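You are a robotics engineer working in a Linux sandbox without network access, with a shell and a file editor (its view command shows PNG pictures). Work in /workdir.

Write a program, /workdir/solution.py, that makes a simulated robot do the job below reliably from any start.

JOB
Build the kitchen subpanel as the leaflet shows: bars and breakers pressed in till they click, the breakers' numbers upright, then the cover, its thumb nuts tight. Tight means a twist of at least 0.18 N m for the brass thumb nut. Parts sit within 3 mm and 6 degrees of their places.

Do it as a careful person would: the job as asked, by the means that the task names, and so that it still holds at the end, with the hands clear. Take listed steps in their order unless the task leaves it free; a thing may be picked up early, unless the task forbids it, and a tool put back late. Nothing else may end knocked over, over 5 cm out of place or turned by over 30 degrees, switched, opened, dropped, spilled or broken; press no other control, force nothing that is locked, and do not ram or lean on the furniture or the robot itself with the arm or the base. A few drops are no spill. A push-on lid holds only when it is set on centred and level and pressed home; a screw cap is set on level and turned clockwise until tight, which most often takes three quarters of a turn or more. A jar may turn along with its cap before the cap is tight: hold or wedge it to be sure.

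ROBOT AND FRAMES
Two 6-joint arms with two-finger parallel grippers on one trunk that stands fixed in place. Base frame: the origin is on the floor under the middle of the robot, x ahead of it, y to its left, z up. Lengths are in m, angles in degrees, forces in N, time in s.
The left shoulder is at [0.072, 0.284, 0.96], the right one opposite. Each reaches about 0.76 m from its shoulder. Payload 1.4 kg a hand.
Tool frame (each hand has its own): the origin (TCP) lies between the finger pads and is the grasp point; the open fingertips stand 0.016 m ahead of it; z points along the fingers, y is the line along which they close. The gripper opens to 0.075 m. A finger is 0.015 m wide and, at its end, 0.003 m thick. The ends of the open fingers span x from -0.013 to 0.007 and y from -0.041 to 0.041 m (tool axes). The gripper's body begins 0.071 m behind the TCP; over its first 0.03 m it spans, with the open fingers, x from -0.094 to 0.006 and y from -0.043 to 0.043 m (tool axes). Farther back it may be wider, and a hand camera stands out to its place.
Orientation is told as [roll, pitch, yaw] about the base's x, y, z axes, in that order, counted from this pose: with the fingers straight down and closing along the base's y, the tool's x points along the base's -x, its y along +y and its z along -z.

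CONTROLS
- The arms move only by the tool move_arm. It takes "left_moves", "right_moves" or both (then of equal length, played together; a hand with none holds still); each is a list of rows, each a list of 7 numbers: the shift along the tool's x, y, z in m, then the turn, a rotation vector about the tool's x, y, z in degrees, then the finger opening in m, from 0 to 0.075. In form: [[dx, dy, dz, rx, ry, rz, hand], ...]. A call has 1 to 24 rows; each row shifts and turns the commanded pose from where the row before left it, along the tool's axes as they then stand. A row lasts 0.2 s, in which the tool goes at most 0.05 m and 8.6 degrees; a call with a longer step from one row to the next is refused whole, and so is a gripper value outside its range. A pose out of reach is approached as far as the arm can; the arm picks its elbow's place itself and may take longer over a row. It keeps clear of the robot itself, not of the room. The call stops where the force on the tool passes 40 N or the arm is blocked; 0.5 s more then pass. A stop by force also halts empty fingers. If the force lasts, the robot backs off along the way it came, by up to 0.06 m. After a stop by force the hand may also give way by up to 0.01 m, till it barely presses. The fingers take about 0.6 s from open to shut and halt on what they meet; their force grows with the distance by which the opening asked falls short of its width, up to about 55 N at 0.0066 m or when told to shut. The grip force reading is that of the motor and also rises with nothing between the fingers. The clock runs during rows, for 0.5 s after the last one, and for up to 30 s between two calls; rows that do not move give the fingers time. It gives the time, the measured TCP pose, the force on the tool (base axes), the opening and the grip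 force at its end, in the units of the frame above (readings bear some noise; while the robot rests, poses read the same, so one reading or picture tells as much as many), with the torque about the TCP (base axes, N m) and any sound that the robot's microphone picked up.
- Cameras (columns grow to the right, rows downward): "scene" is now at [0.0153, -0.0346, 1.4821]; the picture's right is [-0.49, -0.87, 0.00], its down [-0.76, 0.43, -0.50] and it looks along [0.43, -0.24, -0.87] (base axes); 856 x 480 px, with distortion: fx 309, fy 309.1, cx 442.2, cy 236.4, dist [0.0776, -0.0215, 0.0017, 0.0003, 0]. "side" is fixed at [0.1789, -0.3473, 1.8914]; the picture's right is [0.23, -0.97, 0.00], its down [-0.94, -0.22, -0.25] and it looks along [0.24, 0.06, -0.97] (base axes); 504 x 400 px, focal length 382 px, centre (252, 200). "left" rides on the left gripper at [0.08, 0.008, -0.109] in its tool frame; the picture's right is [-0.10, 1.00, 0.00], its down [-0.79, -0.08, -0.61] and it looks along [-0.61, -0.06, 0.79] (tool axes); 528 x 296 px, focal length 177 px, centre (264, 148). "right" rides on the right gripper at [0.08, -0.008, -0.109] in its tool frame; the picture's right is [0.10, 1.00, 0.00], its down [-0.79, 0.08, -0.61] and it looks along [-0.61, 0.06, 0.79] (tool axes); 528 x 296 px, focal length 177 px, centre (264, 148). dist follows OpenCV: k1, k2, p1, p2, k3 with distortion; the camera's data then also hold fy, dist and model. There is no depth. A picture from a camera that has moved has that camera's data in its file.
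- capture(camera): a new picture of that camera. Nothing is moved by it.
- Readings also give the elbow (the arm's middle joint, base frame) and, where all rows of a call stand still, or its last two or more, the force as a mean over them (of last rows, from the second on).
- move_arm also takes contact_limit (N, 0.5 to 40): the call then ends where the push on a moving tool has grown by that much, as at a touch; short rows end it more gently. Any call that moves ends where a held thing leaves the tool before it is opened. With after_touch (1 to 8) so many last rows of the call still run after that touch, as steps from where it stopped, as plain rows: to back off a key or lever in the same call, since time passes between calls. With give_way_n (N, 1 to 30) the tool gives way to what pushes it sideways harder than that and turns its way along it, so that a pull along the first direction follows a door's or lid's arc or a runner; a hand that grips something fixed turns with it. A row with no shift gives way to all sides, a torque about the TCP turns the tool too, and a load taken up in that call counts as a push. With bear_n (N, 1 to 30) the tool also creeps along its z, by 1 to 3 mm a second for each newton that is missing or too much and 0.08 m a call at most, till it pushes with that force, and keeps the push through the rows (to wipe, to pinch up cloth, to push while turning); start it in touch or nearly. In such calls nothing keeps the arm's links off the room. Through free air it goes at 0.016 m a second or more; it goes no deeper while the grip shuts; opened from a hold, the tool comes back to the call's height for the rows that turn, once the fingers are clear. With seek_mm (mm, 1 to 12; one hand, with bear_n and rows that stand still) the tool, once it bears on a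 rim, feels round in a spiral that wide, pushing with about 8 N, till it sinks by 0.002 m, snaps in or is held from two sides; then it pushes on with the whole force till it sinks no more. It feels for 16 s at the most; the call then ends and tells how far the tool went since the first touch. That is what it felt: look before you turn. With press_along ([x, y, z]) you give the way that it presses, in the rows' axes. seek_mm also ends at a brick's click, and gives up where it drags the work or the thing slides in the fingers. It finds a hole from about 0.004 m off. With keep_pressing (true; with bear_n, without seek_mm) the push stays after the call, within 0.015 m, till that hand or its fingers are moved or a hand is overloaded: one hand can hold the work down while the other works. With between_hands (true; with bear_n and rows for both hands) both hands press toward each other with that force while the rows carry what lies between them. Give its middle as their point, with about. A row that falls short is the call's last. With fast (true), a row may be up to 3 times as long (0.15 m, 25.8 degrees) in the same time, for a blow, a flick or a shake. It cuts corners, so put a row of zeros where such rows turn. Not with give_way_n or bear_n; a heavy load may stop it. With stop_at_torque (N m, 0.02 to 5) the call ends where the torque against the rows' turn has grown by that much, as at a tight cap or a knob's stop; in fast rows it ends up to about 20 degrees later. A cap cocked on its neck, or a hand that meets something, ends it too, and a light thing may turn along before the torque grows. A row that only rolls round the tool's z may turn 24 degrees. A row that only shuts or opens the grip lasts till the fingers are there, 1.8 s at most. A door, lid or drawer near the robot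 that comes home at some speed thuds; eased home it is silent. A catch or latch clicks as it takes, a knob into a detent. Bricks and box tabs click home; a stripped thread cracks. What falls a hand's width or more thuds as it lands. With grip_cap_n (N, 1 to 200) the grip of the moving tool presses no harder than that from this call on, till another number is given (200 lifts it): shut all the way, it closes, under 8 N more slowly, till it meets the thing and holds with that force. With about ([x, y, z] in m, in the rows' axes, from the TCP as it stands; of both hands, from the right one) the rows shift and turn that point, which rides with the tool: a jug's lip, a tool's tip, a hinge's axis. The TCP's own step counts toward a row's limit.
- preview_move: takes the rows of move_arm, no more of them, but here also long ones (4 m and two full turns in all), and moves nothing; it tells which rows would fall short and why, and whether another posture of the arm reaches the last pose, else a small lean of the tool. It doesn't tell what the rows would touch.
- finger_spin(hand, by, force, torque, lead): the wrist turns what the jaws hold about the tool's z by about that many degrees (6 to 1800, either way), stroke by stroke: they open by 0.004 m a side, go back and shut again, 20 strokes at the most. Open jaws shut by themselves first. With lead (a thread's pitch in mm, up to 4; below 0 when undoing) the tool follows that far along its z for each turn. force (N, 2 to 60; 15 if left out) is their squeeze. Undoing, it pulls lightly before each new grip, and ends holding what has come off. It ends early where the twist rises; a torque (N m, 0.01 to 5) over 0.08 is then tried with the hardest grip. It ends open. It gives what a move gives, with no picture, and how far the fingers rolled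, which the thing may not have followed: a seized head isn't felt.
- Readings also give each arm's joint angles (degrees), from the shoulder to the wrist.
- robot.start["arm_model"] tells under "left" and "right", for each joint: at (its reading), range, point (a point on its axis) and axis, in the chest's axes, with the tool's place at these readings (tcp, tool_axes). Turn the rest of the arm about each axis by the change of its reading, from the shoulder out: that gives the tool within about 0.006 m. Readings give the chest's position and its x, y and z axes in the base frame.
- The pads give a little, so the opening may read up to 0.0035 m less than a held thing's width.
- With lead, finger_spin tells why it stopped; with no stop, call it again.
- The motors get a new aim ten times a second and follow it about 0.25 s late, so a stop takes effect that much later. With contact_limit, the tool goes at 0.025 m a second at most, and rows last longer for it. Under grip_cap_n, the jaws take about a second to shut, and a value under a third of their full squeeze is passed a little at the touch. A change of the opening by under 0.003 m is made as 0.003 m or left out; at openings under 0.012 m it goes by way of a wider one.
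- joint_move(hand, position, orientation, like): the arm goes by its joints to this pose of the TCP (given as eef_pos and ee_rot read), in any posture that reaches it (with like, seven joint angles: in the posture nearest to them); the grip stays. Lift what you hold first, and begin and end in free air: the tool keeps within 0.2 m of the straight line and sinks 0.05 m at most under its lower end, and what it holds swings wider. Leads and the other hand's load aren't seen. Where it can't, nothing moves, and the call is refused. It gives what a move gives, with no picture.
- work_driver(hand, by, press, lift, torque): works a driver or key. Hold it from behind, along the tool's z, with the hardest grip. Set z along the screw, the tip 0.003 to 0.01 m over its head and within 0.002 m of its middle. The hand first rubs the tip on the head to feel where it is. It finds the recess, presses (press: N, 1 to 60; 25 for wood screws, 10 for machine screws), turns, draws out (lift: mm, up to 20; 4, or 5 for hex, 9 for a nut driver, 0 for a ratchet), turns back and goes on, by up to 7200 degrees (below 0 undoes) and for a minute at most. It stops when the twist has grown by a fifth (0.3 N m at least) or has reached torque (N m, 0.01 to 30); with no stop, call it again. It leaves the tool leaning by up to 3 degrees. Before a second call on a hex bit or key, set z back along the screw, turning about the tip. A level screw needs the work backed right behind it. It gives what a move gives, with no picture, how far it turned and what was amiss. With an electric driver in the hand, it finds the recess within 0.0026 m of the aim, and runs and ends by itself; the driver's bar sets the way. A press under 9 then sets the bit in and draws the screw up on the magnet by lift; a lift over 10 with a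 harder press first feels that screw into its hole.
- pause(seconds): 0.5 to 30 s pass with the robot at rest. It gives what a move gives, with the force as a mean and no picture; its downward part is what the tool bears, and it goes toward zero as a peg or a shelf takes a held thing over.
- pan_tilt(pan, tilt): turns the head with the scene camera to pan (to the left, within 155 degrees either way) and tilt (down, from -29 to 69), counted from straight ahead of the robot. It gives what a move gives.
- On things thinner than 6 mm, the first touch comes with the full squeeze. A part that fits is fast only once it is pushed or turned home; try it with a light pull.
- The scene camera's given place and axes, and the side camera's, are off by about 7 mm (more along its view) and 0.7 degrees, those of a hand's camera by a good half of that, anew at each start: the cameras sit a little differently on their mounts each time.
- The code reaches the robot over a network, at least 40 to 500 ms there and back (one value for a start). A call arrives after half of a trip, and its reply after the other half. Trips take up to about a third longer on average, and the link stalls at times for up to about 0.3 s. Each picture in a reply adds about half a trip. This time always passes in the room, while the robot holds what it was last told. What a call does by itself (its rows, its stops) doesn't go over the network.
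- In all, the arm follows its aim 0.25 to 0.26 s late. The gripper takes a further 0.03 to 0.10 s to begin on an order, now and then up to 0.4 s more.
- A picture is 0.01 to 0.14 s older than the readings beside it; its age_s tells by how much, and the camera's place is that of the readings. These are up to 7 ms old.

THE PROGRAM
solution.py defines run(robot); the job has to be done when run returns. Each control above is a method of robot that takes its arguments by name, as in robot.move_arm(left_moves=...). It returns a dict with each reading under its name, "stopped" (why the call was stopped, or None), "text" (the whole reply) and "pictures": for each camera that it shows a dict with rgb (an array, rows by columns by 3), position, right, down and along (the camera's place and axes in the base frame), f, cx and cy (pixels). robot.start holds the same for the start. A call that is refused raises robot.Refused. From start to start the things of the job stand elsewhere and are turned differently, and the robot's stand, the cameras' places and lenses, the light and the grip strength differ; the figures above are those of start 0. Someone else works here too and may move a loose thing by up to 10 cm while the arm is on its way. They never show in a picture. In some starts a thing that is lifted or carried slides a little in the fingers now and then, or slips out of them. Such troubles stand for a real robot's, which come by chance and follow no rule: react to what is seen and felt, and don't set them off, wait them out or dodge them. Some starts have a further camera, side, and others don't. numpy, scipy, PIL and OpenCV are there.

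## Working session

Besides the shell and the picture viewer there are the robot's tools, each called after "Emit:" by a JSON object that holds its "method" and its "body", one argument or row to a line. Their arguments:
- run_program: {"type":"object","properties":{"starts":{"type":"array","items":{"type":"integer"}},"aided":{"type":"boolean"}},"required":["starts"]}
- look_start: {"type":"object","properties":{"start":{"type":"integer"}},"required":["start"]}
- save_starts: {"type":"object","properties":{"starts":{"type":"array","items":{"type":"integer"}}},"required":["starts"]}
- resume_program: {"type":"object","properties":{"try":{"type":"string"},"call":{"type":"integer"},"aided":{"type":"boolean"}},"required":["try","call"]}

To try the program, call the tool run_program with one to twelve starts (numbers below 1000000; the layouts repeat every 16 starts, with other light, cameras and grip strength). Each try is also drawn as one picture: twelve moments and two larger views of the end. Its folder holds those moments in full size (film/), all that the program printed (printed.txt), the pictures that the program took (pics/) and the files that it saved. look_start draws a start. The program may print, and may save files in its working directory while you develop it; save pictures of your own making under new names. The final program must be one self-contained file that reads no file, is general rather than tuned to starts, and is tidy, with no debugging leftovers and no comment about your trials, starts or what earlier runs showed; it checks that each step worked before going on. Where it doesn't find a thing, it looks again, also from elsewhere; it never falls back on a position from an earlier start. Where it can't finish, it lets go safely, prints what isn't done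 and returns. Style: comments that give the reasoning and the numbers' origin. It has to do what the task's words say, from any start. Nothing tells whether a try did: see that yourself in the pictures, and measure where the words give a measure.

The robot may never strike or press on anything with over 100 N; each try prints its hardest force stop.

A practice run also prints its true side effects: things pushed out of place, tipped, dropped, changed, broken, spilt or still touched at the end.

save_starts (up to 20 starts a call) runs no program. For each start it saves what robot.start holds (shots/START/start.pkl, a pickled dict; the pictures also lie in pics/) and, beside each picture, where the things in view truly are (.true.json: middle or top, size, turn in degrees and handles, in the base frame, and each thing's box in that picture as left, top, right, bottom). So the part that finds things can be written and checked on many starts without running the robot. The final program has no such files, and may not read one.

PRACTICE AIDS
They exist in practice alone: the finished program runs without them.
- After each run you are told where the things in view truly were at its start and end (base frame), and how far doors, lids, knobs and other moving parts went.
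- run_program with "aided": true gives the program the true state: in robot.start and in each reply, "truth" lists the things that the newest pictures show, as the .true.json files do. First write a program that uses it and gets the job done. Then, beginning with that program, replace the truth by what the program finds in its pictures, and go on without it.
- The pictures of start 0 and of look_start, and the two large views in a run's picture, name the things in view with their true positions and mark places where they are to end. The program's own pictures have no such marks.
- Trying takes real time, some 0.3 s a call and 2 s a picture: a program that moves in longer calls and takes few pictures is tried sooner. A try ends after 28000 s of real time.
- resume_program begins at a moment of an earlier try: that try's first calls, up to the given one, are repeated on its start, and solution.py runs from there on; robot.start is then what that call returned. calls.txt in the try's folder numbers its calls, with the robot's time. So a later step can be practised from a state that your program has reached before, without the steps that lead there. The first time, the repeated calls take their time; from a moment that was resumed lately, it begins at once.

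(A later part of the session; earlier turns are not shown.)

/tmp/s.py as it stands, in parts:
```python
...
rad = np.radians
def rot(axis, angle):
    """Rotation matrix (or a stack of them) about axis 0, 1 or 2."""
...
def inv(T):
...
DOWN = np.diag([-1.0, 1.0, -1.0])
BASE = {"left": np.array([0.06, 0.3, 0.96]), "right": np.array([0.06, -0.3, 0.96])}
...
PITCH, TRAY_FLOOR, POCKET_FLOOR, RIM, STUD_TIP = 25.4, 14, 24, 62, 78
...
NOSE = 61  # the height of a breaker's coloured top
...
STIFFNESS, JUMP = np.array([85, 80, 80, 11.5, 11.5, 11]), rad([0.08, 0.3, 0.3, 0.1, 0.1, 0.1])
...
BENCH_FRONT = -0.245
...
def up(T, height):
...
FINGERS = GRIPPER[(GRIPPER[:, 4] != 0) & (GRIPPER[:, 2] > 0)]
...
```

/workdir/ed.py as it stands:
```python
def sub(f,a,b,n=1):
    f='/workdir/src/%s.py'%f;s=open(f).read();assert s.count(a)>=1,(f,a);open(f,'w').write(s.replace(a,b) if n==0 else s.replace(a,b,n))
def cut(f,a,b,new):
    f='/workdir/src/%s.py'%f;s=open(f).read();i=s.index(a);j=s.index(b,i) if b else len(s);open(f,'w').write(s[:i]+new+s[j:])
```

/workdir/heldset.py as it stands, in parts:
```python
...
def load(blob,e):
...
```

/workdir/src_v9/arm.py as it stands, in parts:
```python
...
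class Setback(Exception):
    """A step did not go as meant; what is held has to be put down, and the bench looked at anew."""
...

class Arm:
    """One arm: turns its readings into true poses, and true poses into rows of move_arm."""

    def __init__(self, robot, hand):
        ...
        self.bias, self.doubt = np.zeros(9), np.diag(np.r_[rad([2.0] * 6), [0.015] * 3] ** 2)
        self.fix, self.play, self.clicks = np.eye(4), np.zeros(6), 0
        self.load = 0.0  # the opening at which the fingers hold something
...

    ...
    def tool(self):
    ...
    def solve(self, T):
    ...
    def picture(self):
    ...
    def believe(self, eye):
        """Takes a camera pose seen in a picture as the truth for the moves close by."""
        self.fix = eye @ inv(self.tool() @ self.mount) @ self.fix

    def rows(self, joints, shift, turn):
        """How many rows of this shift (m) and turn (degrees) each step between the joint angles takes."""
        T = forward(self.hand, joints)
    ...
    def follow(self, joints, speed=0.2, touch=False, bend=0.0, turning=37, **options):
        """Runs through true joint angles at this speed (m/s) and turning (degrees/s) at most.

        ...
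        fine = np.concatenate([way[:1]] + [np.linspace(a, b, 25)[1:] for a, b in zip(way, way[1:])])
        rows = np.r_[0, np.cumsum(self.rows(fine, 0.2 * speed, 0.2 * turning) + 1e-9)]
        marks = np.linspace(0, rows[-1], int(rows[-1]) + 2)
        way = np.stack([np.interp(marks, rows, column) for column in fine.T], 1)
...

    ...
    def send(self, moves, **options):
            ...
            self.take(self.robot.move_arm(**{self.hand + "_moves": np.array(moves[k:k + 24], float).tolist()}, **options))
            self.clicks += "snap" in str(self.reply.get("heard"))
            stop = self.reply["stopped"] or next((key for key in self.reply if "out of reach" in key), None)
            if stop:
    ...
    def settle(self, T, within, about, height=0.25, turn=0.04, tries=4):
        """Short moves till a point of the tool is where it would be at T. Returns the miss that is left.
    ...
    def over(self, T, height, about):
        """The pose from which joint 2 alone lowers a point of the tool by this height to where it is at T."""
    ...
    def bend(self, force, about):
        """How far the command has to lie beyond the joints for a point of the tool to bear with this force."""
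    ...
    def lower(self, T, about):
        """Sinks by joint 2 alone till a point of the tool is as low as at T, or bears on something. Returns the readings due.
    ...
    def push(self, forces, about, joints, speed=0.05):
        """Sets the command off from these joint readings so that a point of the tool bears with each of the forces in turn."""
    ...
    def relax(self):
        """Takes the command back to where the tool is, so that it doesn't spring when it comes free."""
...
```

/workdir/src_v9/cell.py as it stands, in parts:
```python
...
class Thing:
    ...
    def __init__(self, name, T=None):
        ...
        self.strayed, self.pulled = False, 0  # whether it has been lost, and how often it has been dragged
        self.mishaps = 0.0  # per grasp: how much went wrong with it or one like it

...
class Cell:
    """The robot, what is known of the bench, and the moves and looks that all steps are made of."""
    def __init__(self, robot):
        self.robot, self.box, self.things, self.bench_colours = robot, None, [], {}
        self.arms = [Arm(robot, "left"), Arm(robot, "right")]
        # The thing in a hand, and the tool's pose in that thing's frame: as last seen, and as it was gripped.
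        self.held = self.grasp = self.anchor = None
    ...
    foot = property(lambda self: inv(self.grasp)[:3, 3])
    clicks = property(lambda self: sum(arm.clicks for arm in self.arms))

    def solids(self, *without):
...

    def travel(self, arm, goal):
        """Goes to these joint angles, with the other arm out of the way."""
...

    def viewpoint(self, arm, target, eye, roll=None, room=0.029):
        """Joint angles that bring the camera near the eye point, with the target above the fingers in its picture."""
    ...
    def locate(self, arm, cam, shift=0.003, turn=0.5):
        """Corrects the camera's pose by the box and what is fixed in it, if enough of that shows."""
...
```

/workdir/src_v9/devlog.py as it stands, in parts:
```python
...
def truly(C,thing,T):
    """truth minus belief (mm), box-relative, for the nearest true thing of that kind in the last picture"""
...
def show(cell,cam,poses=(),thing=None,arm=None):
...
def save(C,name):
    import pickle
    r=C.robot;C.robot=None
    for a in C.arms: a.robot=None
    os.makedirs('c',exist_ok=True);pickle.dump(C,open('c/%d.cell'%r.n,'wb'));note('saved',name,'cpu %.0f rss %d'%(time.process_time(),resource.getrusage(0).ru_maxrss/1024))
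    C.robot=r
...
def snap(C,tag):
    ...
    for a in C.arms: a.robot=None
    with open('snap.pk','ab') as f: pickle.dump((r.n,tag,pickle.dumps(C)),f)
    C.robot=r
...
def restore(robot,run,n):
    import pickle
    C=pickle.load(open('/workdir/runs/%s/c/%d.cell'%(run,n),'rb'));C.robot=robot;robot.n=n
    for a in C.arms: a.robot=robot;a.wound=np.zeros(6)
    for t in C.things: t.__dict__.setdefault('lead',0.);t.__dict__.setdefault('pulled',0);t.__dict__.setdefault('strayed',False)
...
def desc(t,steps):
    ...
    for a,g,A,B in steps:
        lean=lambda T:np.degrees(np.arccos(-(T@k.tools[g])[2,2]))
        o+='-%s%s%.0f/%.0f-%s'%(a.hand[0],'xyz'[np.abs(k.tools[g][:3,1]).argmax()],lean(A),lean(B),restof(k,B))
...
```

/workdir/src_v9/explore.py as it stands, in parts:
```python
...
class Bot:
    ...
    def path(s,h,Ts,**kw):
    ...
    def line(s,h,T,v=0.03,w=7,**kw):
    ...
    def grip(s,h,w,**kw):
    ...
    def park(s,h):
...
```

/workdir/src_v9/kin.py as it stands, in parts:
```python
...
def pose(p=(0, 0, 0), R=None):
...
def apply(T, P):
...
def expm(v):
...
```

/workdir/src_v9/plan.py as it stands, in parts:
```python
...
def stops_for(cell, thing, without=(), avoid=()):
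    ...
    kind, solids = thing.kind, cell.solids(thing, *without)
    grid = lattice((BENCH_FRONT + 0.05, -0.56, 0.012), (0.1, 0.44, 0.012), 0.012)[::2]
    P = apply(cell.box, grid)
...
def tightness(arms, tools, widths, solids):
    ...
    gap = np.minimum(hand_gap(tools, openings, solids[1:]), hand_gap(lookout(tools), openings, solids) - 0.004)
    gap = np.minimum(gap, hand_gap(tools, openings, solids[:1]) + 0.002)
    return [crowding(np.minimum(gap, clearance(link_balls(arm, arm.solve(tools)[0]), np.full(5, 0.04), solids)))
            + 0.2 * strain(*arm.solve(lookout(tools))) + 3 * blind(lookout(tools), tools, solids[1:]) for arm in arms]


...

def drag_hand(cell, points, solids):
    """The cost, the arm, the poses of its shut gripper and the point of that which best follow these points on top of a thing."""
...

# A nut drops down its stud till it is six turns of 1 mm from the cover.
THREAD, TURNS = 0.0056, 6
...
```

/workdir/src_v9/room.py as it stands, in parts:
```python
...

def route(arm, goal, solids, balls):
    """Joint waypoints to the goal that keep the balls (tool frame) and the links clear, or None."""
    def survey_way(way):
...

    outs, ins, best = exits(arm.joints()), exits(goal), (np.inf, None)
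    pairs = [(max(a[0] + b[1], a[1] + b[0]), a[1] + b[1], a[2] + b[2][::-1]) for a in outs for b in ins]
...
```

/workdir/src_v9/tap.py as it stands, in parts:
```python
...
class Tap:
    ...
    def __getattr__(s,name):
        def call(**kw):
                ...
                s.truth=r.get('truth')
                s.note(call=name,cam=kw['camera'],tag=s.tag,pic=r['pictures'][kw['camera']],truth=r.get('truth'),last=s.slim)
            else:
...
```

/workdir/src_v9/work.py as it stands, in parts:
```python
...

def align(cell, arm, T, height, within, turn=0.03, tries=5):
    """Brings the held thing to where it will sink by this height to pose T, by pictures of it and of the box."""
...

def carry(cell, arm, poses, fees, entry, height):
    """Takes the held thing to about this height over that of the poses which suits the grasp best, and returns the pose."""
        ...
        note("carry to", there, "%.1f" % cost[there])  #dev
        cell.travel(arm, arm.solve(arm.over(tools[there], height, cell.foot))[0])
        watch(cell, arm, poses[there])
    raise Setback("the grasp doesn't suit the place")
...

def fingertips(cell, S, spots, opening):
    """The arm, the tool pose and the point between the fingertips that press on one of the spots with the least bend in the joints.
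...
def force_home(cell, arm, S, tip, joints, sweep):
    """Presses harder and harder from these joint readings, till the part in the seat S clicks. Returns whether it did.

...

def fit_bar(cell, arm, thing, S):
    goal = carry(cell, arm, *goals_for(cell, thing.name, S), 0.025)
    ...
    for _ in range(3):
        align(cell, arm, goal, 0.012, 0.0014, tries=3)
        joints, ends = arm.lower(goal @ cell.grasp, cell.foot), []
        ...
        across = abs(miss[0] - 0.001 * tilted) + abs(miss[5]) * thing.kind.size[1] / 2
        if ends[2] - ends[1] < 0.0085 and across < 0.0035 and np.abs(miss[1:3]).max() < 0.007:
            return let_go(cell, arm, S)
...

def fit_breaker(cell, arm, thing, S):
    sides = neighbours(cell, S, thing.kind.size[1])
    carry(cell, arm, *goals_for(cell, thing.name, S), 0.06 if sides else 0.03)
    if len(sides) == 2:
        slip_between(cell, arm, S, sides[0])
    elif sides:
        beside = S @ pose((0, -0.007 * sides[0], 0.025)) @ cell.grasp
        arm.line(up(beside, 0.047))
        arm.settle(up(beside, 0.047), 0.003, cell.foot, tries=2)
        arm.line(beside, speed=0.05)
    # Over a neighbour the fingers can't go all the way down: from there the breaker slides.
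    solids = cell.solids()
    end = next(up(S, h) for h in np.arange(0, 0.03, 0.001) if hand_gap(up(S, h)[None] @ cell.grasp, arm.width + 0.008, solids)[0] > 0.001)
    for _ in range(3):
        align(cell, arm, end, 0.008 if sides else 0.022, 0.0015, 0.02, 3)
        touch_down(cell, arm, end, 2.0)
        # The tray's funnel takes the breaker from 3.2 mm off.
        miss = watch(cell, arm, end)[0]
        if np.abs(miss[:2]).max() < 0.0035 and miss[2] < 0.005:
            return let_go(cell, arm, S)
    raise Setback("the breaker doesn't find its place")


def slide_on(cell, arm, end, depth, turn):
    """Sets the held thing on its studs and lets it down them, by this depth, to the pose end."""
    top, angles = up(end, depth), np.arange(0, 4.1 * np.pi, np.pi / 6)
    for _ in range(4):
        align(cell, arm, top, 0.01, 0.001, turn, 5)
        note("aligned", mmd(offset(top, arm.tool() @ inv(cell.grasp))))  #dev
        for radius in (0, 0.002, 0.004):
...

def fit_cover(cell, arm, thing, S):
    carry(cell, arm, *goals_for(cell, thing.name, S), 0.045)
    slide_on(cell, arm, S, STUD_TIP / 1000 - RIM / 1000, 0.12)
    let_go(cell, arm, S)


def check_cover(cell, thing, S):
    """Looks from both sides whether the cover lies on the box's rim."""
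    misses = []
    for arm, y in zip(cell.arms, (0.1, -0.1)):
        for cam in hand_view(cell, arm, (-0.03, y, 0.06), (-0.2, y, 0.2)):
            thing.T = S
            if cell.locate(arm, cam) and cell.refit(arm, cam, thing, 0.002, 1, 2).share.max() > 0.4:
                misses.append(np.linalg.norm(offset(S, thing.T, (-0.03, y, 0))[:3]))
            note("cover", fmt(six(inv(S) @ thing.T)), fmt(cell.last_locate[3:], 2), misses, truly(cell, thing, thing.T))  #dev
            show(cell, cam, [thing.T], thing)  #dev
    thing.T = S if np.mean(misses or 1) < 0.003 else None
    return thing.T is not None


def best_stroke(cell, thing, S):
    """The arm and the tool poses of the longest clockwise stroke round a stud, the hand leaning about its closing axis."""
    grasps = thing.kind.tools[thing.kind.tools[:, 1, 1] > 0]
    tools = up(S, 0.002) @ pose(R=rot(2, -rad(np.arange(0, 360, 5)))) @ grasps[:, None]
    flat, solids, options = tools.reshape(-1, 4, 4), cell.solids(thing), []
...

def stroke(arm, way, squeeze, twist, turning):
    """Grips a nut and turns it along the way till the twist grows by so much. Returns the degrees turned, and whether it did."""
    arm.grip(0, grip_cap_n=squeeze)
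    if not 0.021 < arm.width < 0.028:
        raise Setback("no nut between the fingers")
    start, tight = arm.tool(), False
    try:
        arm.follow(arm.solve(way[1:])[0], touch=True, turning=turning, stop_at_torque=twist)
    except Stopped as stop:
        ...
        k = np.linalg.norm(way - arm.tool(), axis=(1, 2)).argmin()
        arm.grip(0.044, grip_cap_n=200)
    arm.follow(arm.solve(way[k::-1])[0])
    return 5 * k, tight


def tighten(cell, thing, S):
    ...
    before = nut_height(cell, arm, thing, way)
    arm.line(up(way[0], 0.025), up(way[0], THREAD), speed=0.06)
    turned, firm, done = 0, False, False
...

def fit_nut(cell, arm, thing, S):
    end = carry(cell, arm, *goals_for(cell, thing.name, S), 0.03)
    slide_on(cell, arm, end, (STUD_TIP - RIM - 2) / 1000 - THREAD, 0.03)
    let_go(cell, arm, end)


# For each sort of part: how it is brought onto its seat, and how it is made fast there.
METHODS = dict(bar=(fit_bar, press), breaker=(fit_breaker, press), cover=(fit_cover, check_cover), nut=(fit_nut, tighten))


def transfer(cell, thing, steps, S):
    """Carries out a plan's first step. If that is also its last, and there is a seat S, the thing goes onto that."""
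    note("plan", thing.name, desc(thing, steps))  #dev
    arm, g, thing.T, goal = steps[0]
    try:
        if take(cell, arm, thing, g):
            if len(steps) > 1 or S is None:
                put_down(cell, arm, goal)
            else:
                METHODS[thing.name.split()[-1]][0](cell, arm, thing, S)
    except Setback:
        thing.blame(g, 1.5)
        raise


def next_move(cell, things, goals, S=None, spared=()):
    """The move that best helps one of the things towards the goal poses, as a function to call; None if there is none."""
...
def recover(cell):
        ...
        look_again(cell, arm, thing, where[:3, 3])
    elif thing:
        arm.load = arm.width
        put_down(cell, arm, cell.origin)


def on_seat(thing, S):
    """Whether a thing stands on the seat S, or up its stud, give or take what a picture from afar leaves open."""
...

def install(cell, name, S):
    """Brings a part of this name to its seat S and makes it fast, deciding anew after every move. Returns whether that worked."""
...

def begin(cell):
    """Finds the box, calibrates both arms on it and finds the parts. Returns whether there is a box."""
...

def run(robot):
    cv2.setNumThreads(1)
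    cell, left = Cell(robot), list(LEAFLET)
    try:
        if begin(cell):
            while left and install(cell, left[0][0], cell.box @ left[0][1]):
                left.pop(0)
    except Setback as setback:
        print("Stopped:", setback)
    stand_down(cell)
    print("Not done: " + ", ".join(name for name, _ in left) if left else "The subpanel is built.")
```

```bash
cd /workdir; cat > e42.py <<'E'
from ed import *
# --- arm
sub('arm','''        self.fix = eye @ inv(self.tool() @ self.mount) @ self.fix
''','''        fix = eye @ inv(self.tool() @ self.mount) @ self.fix
        # Rebuilt from its angles, since rounding errors would grow from picture to picture.
        self.fix = pose(fix[:3, 3], expm(logm(fix[:3, :3])))
''')
sub('arm','self.fix, self.play, self.clicks = np.eye(4), np.zeros(6), 0','self.fix, self.play = np.eye(4), np.zeros(6)')
sub('arm','''            self.clicks += "snap" in str(self.reply.get("heard"))\n''','')
sub('arm','''        rows = np.r_[0, np.cumsum(self.rows(fine, 0.2 * speed, 0.2 * turning) + 1e-9)]
''','''        # Near full stretch a short step of the tool is a long one of the elbow, which then overshoots.
        elbow = np.abs(np.diff(fine[:, 2])) / rad(5 if touch else 9)
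        rows = np.r_[0, np.cumsum(np.maximum(self.rows(fine, 0.2 * speed, 0.2 * turning), elbow) + 1e-9)]
''')
sub('arm','''class Arm:
''','''class Listener:
    """The robot, with a count of the latches that hold: each snaps as it takes and pops as it lets go."""

    def __init__(self, robot):
        self.robot, self.start, self.latched = robot, robot.start, 0

    def __getattr__(self, control):
        def call(**arguments):
            reply = getattr(self.robot, control)(**arguments)
            self.latched += str(reply.get("heard")).count("snap") - str(reply.get("heard")).count("pop")
            return reply
        return call


class Arm:
''')
# --- room
sub('room','def route(arm, goal, solids, balls):\n    """Joint waypoints to the goal','def route(arm, start, goal, solids, balls):\n    """Joint waypoints from the start to the goal')
sub('room','exits(arm.joints()), exits(goal)','exits(start), exits(goal)')
# --- cell
sub('cell','''        self.robot, self.box, self.things, self.bench_colours = robot, None, [], {}
        self.arms = [Arm(robot, "left"), Arm(robot, "right")]
''','''        self.robot, self.box, self.things, self.bench_colours = Listener(robot), None, [], {}
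        self.arms = [Arm(self.robot, "left"), Arm(self.robot, "right")]
''')
sub('cell','''    clicks = property(lambda self: sum(arm.clicks for arm in self.arms))
''','''    clicked = property(lambda self: [t for t in self.things if t.home and t.name.endswith(("bar", "breaker"))])
''')
sub('cell','''        self.mishaps = 0.0''','''        self.pressed, self.turned = 0, 0  # how often it has been pressed again, and by how many degrees screwed down
        self.mishaps = 0.0''')
cut('cell','    def travel(self','    def viewpoint','''    def travel(self, arm, goal, vias=()):
        """Goes to these joint angles by way of the others, with the other arm out of the way."""
        if abs(goal[0] - rad(65 if arm.hand == "left" else -65)) > 1e-9:
            self.park(self.arms[1 - self.arms.index(arm)])
        self.arm, arm.fix = arm, np.eye(4)
        marks = [arm.joints(), *vias, goal]
        legs = [route(arm, start, end, self.solids(), self.balls(arm)) for start, end in zip(marks, marks[1:])]
        if None not in legs:
            arm.follow(sum(legs, []))
        elif vias:
            self.travel(arm, goal)
        else:
            raise Setback("no clear way for the arm")

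''')
# --- plan
sub('plan','(BENCH_FRONT + 0.05, -0.56, 0.012)','(BENCH_FRONT + 0.06, -0.56, 0.012)')
sub('plan','''    gap = np.minimum(gap, hand_gap(tools, openings, solids[:1]) + 0.002)
''','''    gap = np.minimum(gap, hand_gap(tools, openings, solids[:1]) + 0.002)
    # Shut on the thing, the fingers must not pinch a neighbour that stands in line with it.
    gap = np.minimum(gap, hand_gap(tools, widths - 0.006, solids[1:]) + 0.003)
''')
sub('plan','''def drag_hand(''','''def detour(cell, arm, goal):
    """Postures by way of which the held thing gets to the joint angles goal over a side wall of the box, not over its front.

    The bench ends 0.15 m before the box, so what falls on the front wall tumbles to the floor."""
    start, middle, balls = arm.joints(), apply(inv(cell.grasp), cell.held.kind.middle), cell.balls(arm)
    a, b = (apply(inv(cell.box) @ arm.place(joints), middle) for joints in (start, goal))
    if (a[0] < -0.1) == (b[0] < -0.1) or abs(a[1] + (b[1] - a[1]) * (-0.1 - a[0]) / (b[0] - a[0])) > 0.19:
        return []
    for y in sorted((0.215, -0.215), key=lambda y: abs(y - a[1]) + abs(y - b[1])):
        vias = []
        for share, x in zip((0.3, 0.7), (-0.165, -0.02)[::1 if a[0] < b[0] else -1]):
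            place, joints = apply(cell.box, (x, y, 0)), start + share * (goal - start)
            joints[0] = np.arctan2(*(place - BASE[arm.hand])[1::-1])
            tools = up(pose(place - apply(arm.place(joints), middle)), 0.04) @ arm.place(joints)
            tools = pose(np.outer(np.arange(0, 0.15, 0.01), (0, 0, 1))) @ tools
            joints, spare = arm.solve(tools)
            vias += list(joints[(strain(joints, spare) < 2) & (clearance(apply(tools, balls[:, :3]), balls[:, 3], cell.solids()) > 0.025)][:1])
        if len(vias) == 2:
            return vias
    return []


def drag_hand(''')
sub('plan','''            tools = up(pose(place - apply(arm.place(joints), middle)), 0.04) @ arm.place(joints)
            tools = pose(np.outer(np.arange(0, 0.15, 0.01), (0, 0, 1))) @ tools
''','''            tools = pose(place - apply(arm.place(joints), middle) + np.outer(np.arange(0.04, 0.2, 0.01), (0, 0, 1))) @ arm.place(joints)
''')
# --- work
sub('work','''        cell.travel(arm, arm.solve(arm.over(tools[there], height, cell.foot))[0])
''','''        goal = arm.solve(arm.over(tools[there], height, cell.foot))[0]
        cell.travel(arm, goal, detour(cell, arm, goal))
''')
cut('work','def align(','def carry(','''def align(cell, arm, T, height, within, turn=0.03, tries=5, free=1):
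    """Brings the held thing to where it will sink by this height to pose T, by pictures of it and of the box.

    free: 0 for each shift and turn (base axes) that is to be left as it is, since something guides the thing."""
    for k in range(tries + 1):
        hover = arm.over(T @ cell.grasp, height, cell.foot)
        miss, foot = offset(arm.tool(), hover, cell.foot) * free, apply(arm.tool(), cell.foot)
        hover = pose(foot + miss[:3], expm(miss[3:])) @ pose(-foot) @ arm.tool()
        if k and arm.settle(hover, within, cell.foot, turn=turn, tries=0) < within:
            return
        if k < tries:
            arm.settle(hover, 0.7 * within, cell.foot, turn=turn)
            if not watch(cell, arm, hover @ inv(cell.grasp))[1]:
                raise Setback("the camera doesn't see what the hand holds")


''')
cut('work','def fingertips(','def fit_bar(','''def fingertips(cell, thing, S):
    """The arm, opening, tool pose and point between the fingertips that press hardest on a part in its seat S.

    The tips stand side by side along the box, and the hand leans about that line, so both bear and the part can't tip.
    The wrist sets the limit, so the push should slant away from the arm: from the part's near side, astride a toggle."""
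    if "bar" in thing.name:
        half, spots = 0.007, [(-0.002, y, 0.024, 0.008) for y in (0, 0.005, -0.005, 0.01, -0.01)]
    else:
        half, spots = 0.0195, [(x, 0, NOSE / 1000, 0.012) for x in (0.001, 0.004, 0.007)]
        spots += [(x, 0, NOSE / 1000, thing.kind.size[1] - 0.007) for x in (-0.005, -0.011)]
    yaws, leans, points = (v.ravel() for v in np.mgrid[-30:31:5, -70:31:2, :len(spots)])
    R, spots, openings = S[:3, :3] @ rot(2, rad(yaws)) @ rot(1, rad(leans)) @ DOWN, np.array(spots)[points, :3], np.array(spots)[points, 3]
    low = FINGERS[((R @ FINGERS[:, :3].T)[:, 2] - FINGERS[:, 3]).argmin(1)]
    tips = low[:, :3] * (1, 0, 1) - low[:, 3:4] * R[:, 2]
    tools, ways, options = pose(apply(S, spots) - (R @ tips[..., None])[..., 0], R), -spots / spots[:, 2:] @ S[:3, :3].T, []
    # A slanting push loses some of its force to the seat's walls; both tips have to stand on the part's top.
    fees = crowding(hand_gap(up(tools, 0.004), openings, cell.solids()) + 0.001) + 3 * np.linalg.norm(ways[:, :2], axis=1)
    fees[np.abs(spots[:, 0]) + (openings / 2 + 0.001) * np.abs(np.sin(rad(yaws))) > half - 0.002] = np.inf
    for arm in cell.arms:
        joints, spare = arm.solve(tools)
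        bends = np.abs(ways[:, None] @ jacobian(arm.hand, joints, tips)[:, :3] / STIFFNESS)[:, 0]
        cost = strain(joints, spare) + 500 * bends.max(1) + 100 * bends.sum(1) + 200 * bends[:, 4:].sum(1) + np.where(spare > 0.011, 0, 9)
        options += zip(cost + fees, [arm] * len(R), openings, tools, tips)
    note("fingertip cost %.1f" % min(o[0] for o in options), fmt(spots[np.argmin([o[0] for o in options]) % len(R)] * 1e3, 0), yaws[np.argmin([o[0] for o in options]) % len(R)])  #dev
    return min(options, key=lambda option: option[0])[1:]


def force_home(cell, arm, thing, S, tip, joints):
    """Presses harder and harder from these joint readings, till one more latch holds. Returns whether that came about.

    The push has to aim at the middle of the part's foot. Its line is uncertain, so its aim sweeps across that."""
    latched, way = cell.robot.latched, S[:3, 3] - apply(arm.tool(), tip)
    outward, along = np.array([np.cos(joints[0]), np.sin(joints[0]), 0]), S[:3, thing.kind.size[:2].argmax()]
    across = np.cross(along, (0, 0, min(thing.kind.size.min() / 4, 0.0055)))
    sweep = np.array([(0, 0), (0, 1), (0, -1), (1, -1), (1, 1), (0, 0)]) @ (0.005 * np.sign(along @ outward) * along, across)
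    for share, wide in ((0.5, 1), (0.8, 1), (1, 1), (1, 1.5)):
        # The joints' friction turns the push outward by about 4 degrees.
        ways = (way + wide * sweep) / -way[2] - 0.07 * outward
        # At 11.5 degrees of bend in a joint the arm stops as blocked, and at 40 N by force.
        most = ways * np.minimum(rad(10.3) / np.abs(arm.bend(ways, tip)).max(1, keepdims=True), 30)
        with contextlib.suppress(Stopped):
            arm.push([*share * most, 0.2 * most[0]], tip, joints, 0.07)
        slid = (apply(arm.tool(), tip) - S[:3, 3] + way)[:2]
        note("press", "%.1f" % (share * -most[0, 2]), fmt(way * 1e3, 0), fmt(slid * 1e3), fmt(share * -most[:5, 2], 0), arm.reply["stopped"], "snap" * (cell.robot.latched > latched))  #dev
        if cell.robot.latched > latched or np.linalg.norm(slid) > 0.01:
            break
    return cell.robot.latched > latched


def press(cell, thing, S):
    """Presses a part into its seat S with the fingertips on its top. Returns whether it has clicked."""
    thing.T = S
    arm, opening, T, tip = fingertips(cell, thing, S)
    arm.grip(opening)
    cell.travel(arm, arm.solve(arm.over(T, 0.025, tip))[0])
    cam = arm.picture()
    snap(cell, ("press", cell.things.index(thing)))  #dev
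    cell.locate(arm, cam)
    claim(cell, cam, thing)
    # A bar that stands on its pocket's rim looks much like one in it, since its screws repeat every 10 mm.
    starts = [S @ pose((0, y, abs(y) / 4)) for y in (0, 0.007, -0.007)] if "bar" in thing.name else lookalikes(thing, [S], cam)
    for shift, turn in ((0.002, 2), (0.005, 4)):
        poses, merits, borne = judge(cell, arm, cam, thing, starts, shift, turn)
        best = merits.argmax()
        note("seated", fmt(six(inv(S) @ poses[best])), *[fmt(v, 2) for v in cell.last_judge[::2]], borne[best], arm.hand, "lean %.0f" % np.degrees(np.arccos(-T[2, 2])), truly(cell, thing, poses[best]))  #dev
        if borne[best]:
            break
    show(cell, cam, [poses[best]], thing)  #dev
    thing.T = poses[best] if borne[best] else None
    if thing.T is None or not on_seat(thing, S, 2.5):
        return False
    # A hard landing may have been enough.
    if cell.robot.latched > len(cell.clicked):
        return True
    along, start = S[:3, thing.kind.size[:2].argmax()], pose(offset(S, thing.T, apply(inv(S) @ T, tip))[:3]) @ T
    miss = offset(S, thing.T)[:3] @ along - LOOKS_FARTHER * ("breaker" in thing.name)
    arm.settle(arm.over(start, 0.011, tip), 0.0012, tip, turn=0.01)
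    joints = arm.lower(start, tip)
    arm.push((0, 0, -4), tip, joints)
    # Tips that stop high have landed on the toggle.
    before, ready = arm.tool(), offset(start, arm.tool(), tip)[2] < 0.004
    note("landed", mmd(offset(start, arm.tool(), tip)))  #dev
    if ready and abs(miss) > 0.0028:
        # A part that far off may stand on the funnel's rim, and would shoot away: it is first drawn along under a light push.
        arm.push(-4.5 * np.sign(miss) * along - (0, 0, 6), tip, joints)
        arm.push((0, 0, -4), tip, joints)
        note("drawn %.1f" % (offset(before, arm.tool(), tip)[:3] @ along * 1e3))  #dev
        if abs(offset(before, arm.tool(), tip)[:3] @ along) > 0.002:
            thing.T, ready = S, False
    clicked = ready and force_home(cell, arm, thing, S, tip, joints)
    arm.relax()
    arm.line(up(arm.tool(), 0.025))
    return clicked


''')
sub('work','align(cell, arm, goal, 0.012, 0.0014, tries=3)','align(cell, arm, goal, 0.012, 0.0015, thing.kind.size[1] / 2.4, 3)')
sub('work','if ends[2] - ends[1] < 0.0085 and across','if ends[2] - ends[1] < 0.0085 and abs(ends[2] - ends[0]) < 0.0035 and across')
cut('work','def fit_breaker(','def slide_on(','''def fit_breaker(cell, arm, thing, S):
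    sides, seen = neighbours(cell, S, thing.kind.size[1]), S @ pose((LOOKS_FARTHER, 0, 0))
    carry(cell, arm, *goals_for(cell, thing.name, S), 0.06 if sides else 0.03)
    if len(sides) == 2:
        slip_between(cell, arm, seen, sides[0])
    elif sides:
        beside = seen @ pose((0, -0.007 * sides[0], 0.025)) @ cell.grasp
        arm.line(up(beside, 0.047))
        arm.settle(up(beside, 0.047), 0.003, cell.foot, tries=2)
        arm.line(beside, speed=0.05)
    # Over a neighbour the fingers can't go all the way down: from there the breaker slides.
    solids = cell.solids()
    height = next((h for h in np.arange(0, 0.03, 0.001) if hand_gap(up(seen, h)[None] @ cell.grasp, arm.width + 0.008, solids)[0] > 0.001), 0.03)
    # Two neighbours guide it sideways, and would be levered out if it were moved against them.
    end, free = up(seen, height), np.array([1, 0, 1, 0, 1, 0]) if len(sides) == 2 else np.ones(6)
    for _ in range(4):
        align(cell, arm, end, 0.008 if sides else 0.022, 0.0013, 0.02, 3, free)
        if height > 0.004:
            arm.lower(end @ cell.grasp, cell.foot)
        else:
            touch_down(cell, arm, end, 2.0)
        # The tray's funnel takes the breaker from 3.2 mm off, less what the picture is out by.
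        miss = watch(cell, arm, end)[0] * free
        if abs(miss[0]) < 0.002 and abs(miss[1]) < 0.003 and miss[2] < 0.005:
            return let_go(cell, arm, S)
    raise Setback("the breaker doesn't find its place")


''')
cut('work','def slide_on(','def check_cover(','''def fit_cover(cell, arm, thing, S):
    carry(cell, arm, *goals_for(cell, thing.name, S), 0.045)
    top, angles = up(S, (STUD_TIP - RIM) / 1000), np.arange(0, 4.1 * np.pi, np.pi / 6)
    for _ in range(4):
        align(cell, arm, top, 0.01, 0.0012, 0.12, 4)
        note("aligned", mmd(offset(top, arm.tool() @ inv(cell.grasp))))  #dev
        for radius in (0, 0.002, 0.004):
            if radius:
                # It rests on a stud's tip: it feels round under a light push, till the hole comes by.
                spiral = np.c_[np.cos(angles), np.sin(angles), 0 * angles] * np.linspace(radius - 0.002, radius, len(angles))[:, None]
                arm.line(*pose(spiral) @ up(top, -0.003) @ cell.grasp, speed=0.012, touch=True, bend=arm.bend((0, 0, -1), cell.foot))
                note("spiral", radius, mmd(offset(top, arm.tool() @ inv(cell.grasp))))  #dev
            elif touch_down(cell, arm, up(top, -0.004), 1.0)[2] > 0.0045:
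                continue
            if offset(top, arm.tool() @ inv(cell.grasp))[2] < -0.0015:
                arm.line(S @ cell.grasp, speed=0.02, touch=True, bend=arm.bend((0, 0, -1), cell.foot))
                if watch(cell, arm, S)[0][2] < 0.0045:
                    return let_go(cell, arm, S)
        arm.line(up(arm.tool(), 0.008), arm.over(top @ cell.grasp, 0.015, cell.foot), speed=0.04)
        watch(cell, arm, top)
    raise Setback("the cover doesn't find its studs")


''')
sub('work','''    if not 0.021 < arm.width < 0.028:
        raise Setback("no nut between the fingers")
''','''    if not 0.021 < arm.width < 0.028:
        arm.grip(0.044, grip_cap_n=200)
        thing.T, thing.turned = None, 0
        raise Setback("no nut between the fingers")
''')
sub('work','def stroke(arm, way,','def stroke(arm, thing, way,')
sub('work','Returns the degrees turned, and whether it did.','Returns whether it did.')
sub('work','''        arm.grip(0.044, grip_cap_n=200)
    arm.follow(arm.solve(way[k::-1])[0])
    return 5 * k, tight
''','''        thing.turned += 5 * k
        arm.grip(0.044, grip_cap_n=200)
    arm.follow(arm.solve(way[k::-1])[0])
    return tight
''')
cut('work','    arm.line(up(way[0], 0.025), up(way[0], THREAD)','def fit_nut(','''    arm.line(up(way[0], 0.025), up(way[0], THREAD * max(1 - thing.turned / 360 / TURNS, 0)), speed=0.06)
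    most, firm, done = thing.turned + 360 * (TURNS + 3), False, False
    while not done and thing.turned < most:
        here = up(way, THREAD * max(1 - thing.turned / 360 / TURNS, 0))
        # Squeezed with 25 N the pads slip at about 0.35 N m, which spares the thread when the nut comes home at speed.
        # Then the full grip and a slow turn have to meet 0.3 N m at once: well over the 0.18 asked for.
        tight = stroke(arm, thing, here[:6], 200, 0.3, 8) if firm else stroke(arm, thing, here, 25, 0.2, 37)
        done, firm = firm and tight, tight
    note("turned", thing.turned, done)  #dev
    arm.line(up(arm.tool(), 0.025))
    # A nut that binds early stands high. The height seen is off by up to 3 mm, but by the same before and after.
    after = nut_height(cell, arm, thing, way)
    return done and (thing.turned > 180 * TURNS or after < 0.0025 or before - after > 0.003)


''')
cut('work','def fit_nut(','# For each sort of part','''def fit_nut(cell, arm, thing, S):
    """The nut takes its stud from 2.5 mm off, but along the line of sight a picture of it is out by up to 7 mm.

    So it is first set on the stud's tip with its hole well aside: the height of that touch tells the error."""
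    end = carry(cell, arm, *goals_for(cell, thing.name, S), 0.03)
    depth = (STUD_TIP - RIM - 2) / 1000 - THREAD
    for side in (1, -1, 1):
        sight = (end @ cell.grasp @ arm.mount - end)[:3, 3]
        level = sight * (1, 1, 0) / np.linalg.norm(sight[:2])
        aside = pose(np.cross(level, (0, 0, 0.0055 * side))) @ end
        align(cell, arm, up(aside, depth), 0.012, 0.0012, 0.012, 3)
        error = touch_down(cell, arm, aside, 1.0)[2] - depth
        note("felt %.1f" % (error * 1e3), "elev %.0f" % np.degrees(np.arcsin(sight[2] / np.linalg.norm(sight))))  #dev
        # A nut that has met nothing on its way down has missed the stud, or is on it.
        for step in (0, 0.003, -0.003) if error > 0.002 - depth else ():
            aim = pose(sight / sight[2] * error + step * level) @ end
            arm.line(up(arm.tool(), 0.006), speed=0.04)
            arm.settle(arm.over(up(aim, depth) @ cell.grasp, 0.005, cell.foot), 0.0006, cell.foot, turn=0.008, tries=5)
            snap(cell, "watch") if D.robot and arm.picture() else 0; note("aim", step, truly(cell, thing, up(end, depth)))  #dev
            if touch_down(cell, arm, aim, 1.0)[2] < depth - 0.0045:
                return let_go(cell, arm, end)
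        arm.line(up(arm.tool(), 0.02), speed=0.04)
    raise Setback("the nut doesn't find its stud")


''')
sub('work','''    elif thing:
        arm.load = arm.width
        put_down(cell, arm, cell.origin)
''','''    elif thing:
        arm.load = arm.width
        put_down(cell, arm, cell.origin)
''')
cut('work','def on_seat(','def begin(','''def on_seat(thing, S, slack=1.0):
    """Whether a thing stands on the seat S, or up its stud, give or take what a picture from afar leaves open."""
    miss = min((offset(S, T) for T in thing.T @ thing.kind.turns), key=lambda miss: np.linalg.norm(miss[3:]))
    return np.linalg.norm(miss / (0.005, 0.005, 0.009, 0.15, 0.15, 0.2)) < slack


def open_seats(cell):
    """The leaflet's parts that are not fitted, each with its seat."""
    return [(name, cell.box @ S) for name, S in LEAFLET if not any(t.home and np.allclose(t.T, cell.box @ S) for t in cell.things)]


def mend(cell, near):
    """A latch has let go since the work at this place began: presses the likeliest part again."""
    # The part that has just clicked is less likely than its neighbours, and so is one that has been pressed in vain.
    thing = min(cell.clicked, key=lambda t: (np.linalg.norm(t.T[:3, 3] - near) or 0.045) + 0.08 * t.pressed)
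    S, thing.pressed = thing.T, thing.pressed + 1
    note("MEND", thing.name, fmt(S[:2, 3] * 1e3, 0))  #dev
    try:
        press(cell, thing, S)
    finally:
        # One that has jumped off its seat is fitted anew; one that merely doesn't show is taken to be there still.
        thing.home = thing.T is None or on_seat(thing, S)
        thing.T = S if thing.home else thing.T


def install(cell, name, S):
    """Brings a part of this name to its seat S and makes it fast, deciding anew after every move. Returns whether that worked."""
    troubled, done, vain, searches = False, False, 0, 0
    for _ in range(50):
        try:
            if troubled:
                recover(cell)
            troubled = False
            save(cell, name)  #dev
            if done and cell.robot.latched >= len(cell.clicked):
                return True
            if done:
                mend(cell, S[:3, 3])
                continue
            things = [t for t in cell.things if t.name == name and not t.home and t.T is not None]
            thing = next((t for t in things if on_seat(t, S, 2.5)), None)
            # A part that is askew, or has been pressed thrice in vain, is set in afresh if it can be. A nut is never pulled at.
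            fresh = not thing or "nut" not in name and (vain > 2 or not on_seat(thing, S))
            if move := fresh and choose(cell, name, S):
                vain = 0
                move()
            elif thing:
                vain += 1
                done = METHODS[name.split()[-1]][1](cell, thing, S)
                if done:
                    thing.T, thing.home = S, True
                    continue
                note("NOT FAST", name)  #dev
                if thing.T is None:
                    look_again(cell, cell.arm, thing, S[:3, 3])
            elif (searches := searches + 1) < 5:
                note("NO MOVE", name, len(things))  #dev
                search_anew(cell, name)
            if searches == 5 or vain > 9:
                break
        except Setback as setback:
            note("SETBACK", name, setback)  #dev
            troubled = True
    return False


''')
sub('work','''def install(cell''','''def search_anew(cell, name):
    """Forgets what is known of the loose parts of this name, and looks for them. One that doesn't show keeps its last place."""
    things = [t for t in cell.things if t.name == name and not t.home]
    known = [t.T for t in things]
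    for t in things:
        t.T, t.mishaps, t.strayed = None, 0.0, True
    survey(cell)
    for t, T in zip(things, known):
        if t.T is None and T is not None and all(o.T is None or np.linalg.norm((o.T - T)[:3, 3]) > 0.02 for o in things):
            t.T = T


def install(cell''')
cut('work','def run(robot):',None,'''def run(robot):
    cv2.setNumThreads(1)
    cell = Cell(robot)
    try:
        # A few rounds to spare, for parts that come loose again.
        for _ in range(len(LEAFLET) + 4 if begin(cell) else 0):
            if not open_seats(cell) or not install(cell, *open_seats(cell)[0]):
                break
    except Setback as setback:
        print("Stopped:", setback)
    stand_down(cell)
    left = [name for name, _ in (LEAFLET if cell.box is None else open_seats(cell))]
    left += ["a bar or breaker has come loose"] * (cell.robot.latched < len(cell.clicked))
    print("Not done: " + ", ".join(left) if left else "The subpanel is built.")
''')
sub('plan','''# A nut drops down''','''# A breaker's dark body looks this much farther from the robot than it is.
LOOKS_FARTHER = 0.0012
# A nut drops down''')
# --- dev
sub('tap',"truth=r.get('truth'),last=s.slim)","truth=r.get('truth'),last=s.slim,heard=r.get('heard'))")
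sub('devlog','np.arccos(-(T@k.tools[g])[2,2])','np.arccos(np.clip(-(T@k.tools[g])[2,2],-1,1))')
sub('devlog',"    r=C.robot;C.robot=None\n","    r=C.robot;C.robot=None;C.ledger=r.latched\n")
sub('devlog',"open('c/%d.cell'%r.n,'wb')","open('c/%d.cell'%D.robot.n,'wb')")
sub('devlog',"pickle.dump((r.n,tag","pickle.dump((D.robot.n,tag")
sub('devlog',"""'rb'));C.robot=robot;robot.n=n
""","""'rb'));robot.n=n;C.robot=robot=Listener(robot);robot.latched=C.__dict__.get('ledger',len(C.clicked))
    for t in C.things: t.__dict__.setdefault('pressed',0);t.__dict__.setdefault('turned',0)
""")
E
cp -r src src_v9b; python e42.py; cat > sol_main.py <<'E'
import sys,os,pickle,traceback
os.environ['OPENBLAS_NUM_THREADS']='1'
sys.path[:0]=['/workdir/src','/workdir']
from work import *
from tap import Tap
import json
def run(robot):
    cv2.setNumThreads(1)
    cfg=json.load(open('/workdir/cfg.json'))
    D.robot=robot=Tap(robot);robot.limit=cfg.get('minutes',999)*60
    try:
        if robot.start['t']>0: C=restore(robot,*cfg['resume'])
        else:
            C=Cell(robot);begin(C)
            note('missing',[t.name for t in C.things if t.T is None])
        bad=0;todo=list(cfg['seats'])
        for _ in range(24):
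            left=[k for k in todo if any(np.allclose(S,C.box@LEAFLET[k][1]) for _,S in open_seats(C))]
            if not left or left[0]==12 and bad: break
            k=left[0];name,S=LEAFLET[k]
            if not install(C,name,C.box@S):
                note(k,name,'FAILED',loud=True);bad+=1;todo.remove(k)
                if C.held: stand_down(C)
                if bad>=cfg.get('stop',1) or k==12: break
        stand_down(C);note('end',bad,'latched',C.robot.latched,loud=True)
    except TimeoutError: note('TIME',loud=True)
    except Exception: note(traceback.format_exc()[-600:],loud=True)
    save(C,'end')
E
cp sol_main.py solution.py; python -c "
import sys;sys.path[:0]=['src']
import work"; grep -n "turned\b" src/work.py | head -20; cat heldset.py | head -30
```

```text
85:    # The pads have turned and pushed the thing's faces into line with their own.
445:        thing.T, thing.turned = None, 0
457:        thing.turned += 5 * k
471:    arm.line(up(way[0], 0.025), up(way[0], THREAD * max(1 - thing.turned / 360 / TURNS, 0)), speed=0.06)
472:    most, firm, done = thing.turned + 360 * (TURNS + 3), False, False
473:    while not done and thing.turned < most:
474:        here = up(way, THREAD * max(1 - thing.turned / 360 / TURNS, 0))
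479:    note("turned", thing.turned, done)  #dev
483:    return done and (thing.turned > 180 * TURNS or after < 0.0025 or before - after > 0.003)
import sys,os,pickle,glob
os.environ['OPENBLAS_NUM_THREADS']='1'
sys.path[:0]=['/workdir/src','/workdir']
from work import *
import dev
cv2.setNumThreads(1)
def load(blob,e):
    C=pickle.loads(blob);[t.__dict__.setdefault('lead',0.) for t in C.things];arm=C.arms[e['cam']=='right'];arm.robot=dev.Replay(e);return C,arm,arm.picture()
def truth_in_tool(C,arm,cam,e):
    """true centre in the tool frame, whether the box was located"""
    ok=C.locate(arm,cam) is not None;t=C.held;tool=arm.tool();m=apply(tool@inv(C.anchor),t.kind.middle)
    c=[apply(C.box@inv(TRUEBOX(C)),x['centre']) for x in e['truth'] if t.name.split()[0] in x['name'] and 'centre' in x]
    return (apply(inv(tool),min(c,key=lambda c:np.linalg.norm(c-m))) if c else None),ok
if __name__=='__main__':
    out=[]
    for f in sorted(glob.glob('data/held_*.pk')):
        for pics in pickle.load(open(f,'rb')):
            G=None;cs=[]
            for blob,e in pics:
                C,arm,cam=load(blob,e);G=C.anchor if G is None else G;C.anchor=G
                c,ok=truth_in_tool(C,arm,cam,e)
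                if c is not None: cs.append((e['n'],c-apply(inv(G),C.held.kind.middle),ok,-arm.tool()[2,:3]))
            if cs:
                out.append((f[-5:-3],C.held.name,G,cs))
                good=[c for c in cs if c[2]] or cs;d=good[0][1]
                if np.hypot(d[0],d[2])>.0055: print(f[-5:-3],cs[0][0],C.held.name[:5],'xyz'[np.abs(G[:3,1]).argmax()],' '.join(fmt(c[1]*1e3,0)+'?'*(not c[2]) for c in cs[:3]),'g0',fmt(-(C.held.T@G)[2,[0,2]],1),'g',fmt(cs[0][3][[0,2]],1),'pad-mid',fmt((apply(inv(G),C.held.kind.middle)-PAD)[[0,2]]*1e3,0))
    pickle.dump(out,open('data/heldtruth.pk','wb'));print(len(out))
def snaps(run):
    S={};f=open(glob.glob('runs/%s*/snap.pk'%run)[0],'rb')
    while True:
```

```bash
cd /workdir; python - <<'E'
from ed import *
sub('work','''    return min(options, key=lambda option: option[0])[1:]


def force_home''','''    cost, *best = min(options, key=lambda option: option[0])
    if not np.isfinite(cost):
        raise Setback("no room to press it")
    return best


def force_home''')
E
cat > tft.py <<'E'
import sys,os,pickle,glob,time
sys.path[:0]=['/workdir/src','/workdir']
from work import *
import work
work.note=lambda *a,**k: o.append(' '.join(map(str,a))[15:])
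C=pickle.load(open(sorted(glob.glob('runs/041_start34/c/*.cell'),key=lambda f:int(f.split('/')[-1][:-5]))[0],'rb'))
for t in C.things: t.T=None
for bx,by in ((.55,0),(.6,-.05),(.55,.1)):
    C.box=pose((bx,by,.73))
    for t in C.things: t.T=None;t.home=False
    print(bx,by)
    for name,S in LEAFLET[:12]:
        t=next(t for t in C.things if t.name==name and not t.home);S=C.box@S;t.T=S;o=[];t0=time.time()
        arm,op,T,tip=fingertips(C,t,S);t.home=True
        j=arm.solve(T)[0];way=S[:3,3]-apply(T,tip);w=way/-way[2]-.07*np.array([np.cos(j[0]),np.sin(j[0]),0])
        b=np.abs(w@jacobian(arm.hand,j,tip)[:3]/STIFFNESS)
        print('  ',name[:3],arm.hand[0],o[0],'op %.0f lean %.0f F %.0f j%d  %.1fs'%(op*1e3,np.degrees(np.arccos(-T[2,2])),rad(10.3)/b.max(),b.argmax()+1,time.time()-t0))
E
python tft.py
```

```text
0.55 0
   gro r 6.8 [-2 0 24] 20 op 8 lean 36 F 19 j4  0.5s
   neu l 4.0 [-2 0 24] 20 op 8 lean 18 F 31 j2  0.4s
   neu r 3.9 [-2 0 24] -20 op 8 lean 18 F 32 j2  0.4s
   gre l 5.0 [-11 0 61] 0 op 43 lean 26 F 28 j2  0.2s
   red l 4.5 [-5 0 61] 0 op 18 lean 20 F 29 j2  0.3s
   red r 5.0 [-11 0 61] 0 op 18 lean 26 F 28 j2  0.3s
   red r 4.8 [-11 0 61] 0 op 18 lean 24 F 29 j2  0.3s
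   blu l 4.6 [-5 0 61] 0 op 18 lean 20 F 28 j2  0.3s
   blu r 4.6 [-5 0 61] 0 op 18 lean 20 F 28 j2  0.4s
   blu r 4.3 [-5 0 61] -5 op 18 lean 18 F 30 j2  0.3s
   whi l 4.7 [-11 0 61] 0 op 18 lean 24 F 29 j2  0.4s
   whi r 4.4 [-5 0 61] 0 op 18 lean 20 F 29 j2  0.4s
0.6 -0.05
   gro r 8.0 [-2 0 24] 20 op 8 lean 40 F 17 j4  0.3s
   neu l 4.9 [-2 0 24] -15 op 8 lean 24 F 27 j2  0.3s
   neu r 4.1 [-2 0 24] -15 op 8 lean 18 F 30 j2  0.3s
   gre r 5.8 [-11 0 61] 10 op 43 lean 34 F 26 j2  0.2s
   red l 5.6 [-11 0 61] -5 op 18 lean 32 F 26 j2  0.3s
   red r 5.4 [-11 0 61] 5 op 18 lean 30 F 27 j2  0.3s
   red r 5.2 [-11 0 61] 0 op 18 lean 28 F 28 j2  0.3s
   blu l 5.9 [-11 0 61] -10 op 18 lean 34 F 26 j2  0.3s
   blu r 4.9 [-11 0 61] 0 op 18 lean 26 F 28 j2  0.3s
   blu r 4.7 [-11 0 61] 0 op 18 lean 22 F 29 j2  0.3s
   whi l 6.2 [-11 0 61] -10 op 18 lean 36 F 24 j4  0.4s
   whi r 4.8 [-11 0 61] 0 op 18 lean 24 F 29 j2  0.4s
0.55 0.1
   gro l 5.7 [-2 0 24] -15 op 8 lean 32 F 22 j4  0.3s
   neu l 3.7 [-2 0 24] 15 op 8 lean 16 F 34 j2  0.3s
   neu l 4.1 [-2 0 24] 25 op 8 lean 18 F 31 j2  0.3s
   gre l 4.4 [-5 0 61] 0 op 43 lean 18 F 29 j2  0.2s
   red l 4.1 [-5 0 61] 0 op 18 lean 16 F 30 j2  0.3s
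   red l 4.6 [-5 0 61] 0 op 18 lean 20 F 28 j2  0.3s
   red l 4.7 [-11 0 61] 0 op 18 lean 24 F 29 j2  0.3s
   blu l 4.2 [-5 0 61] 0 op 18 lean 16 F 30 j2  0.3s
   blu l 4.9 [-11 0 61] 0 op 18 lean 26 F 28 j2  0.4s
   blu r 5.0 [-11 0 61] 0 op 18 lean 26 F 28 j2  0.3s
   whi l 4.2 [-5 0 61] 0 op 18 lean 16 F 30 j2  0.4s
   whi l 5.2 [-11 0 61] -5 op 18 lean 28 F 27 j2  0.4s
```

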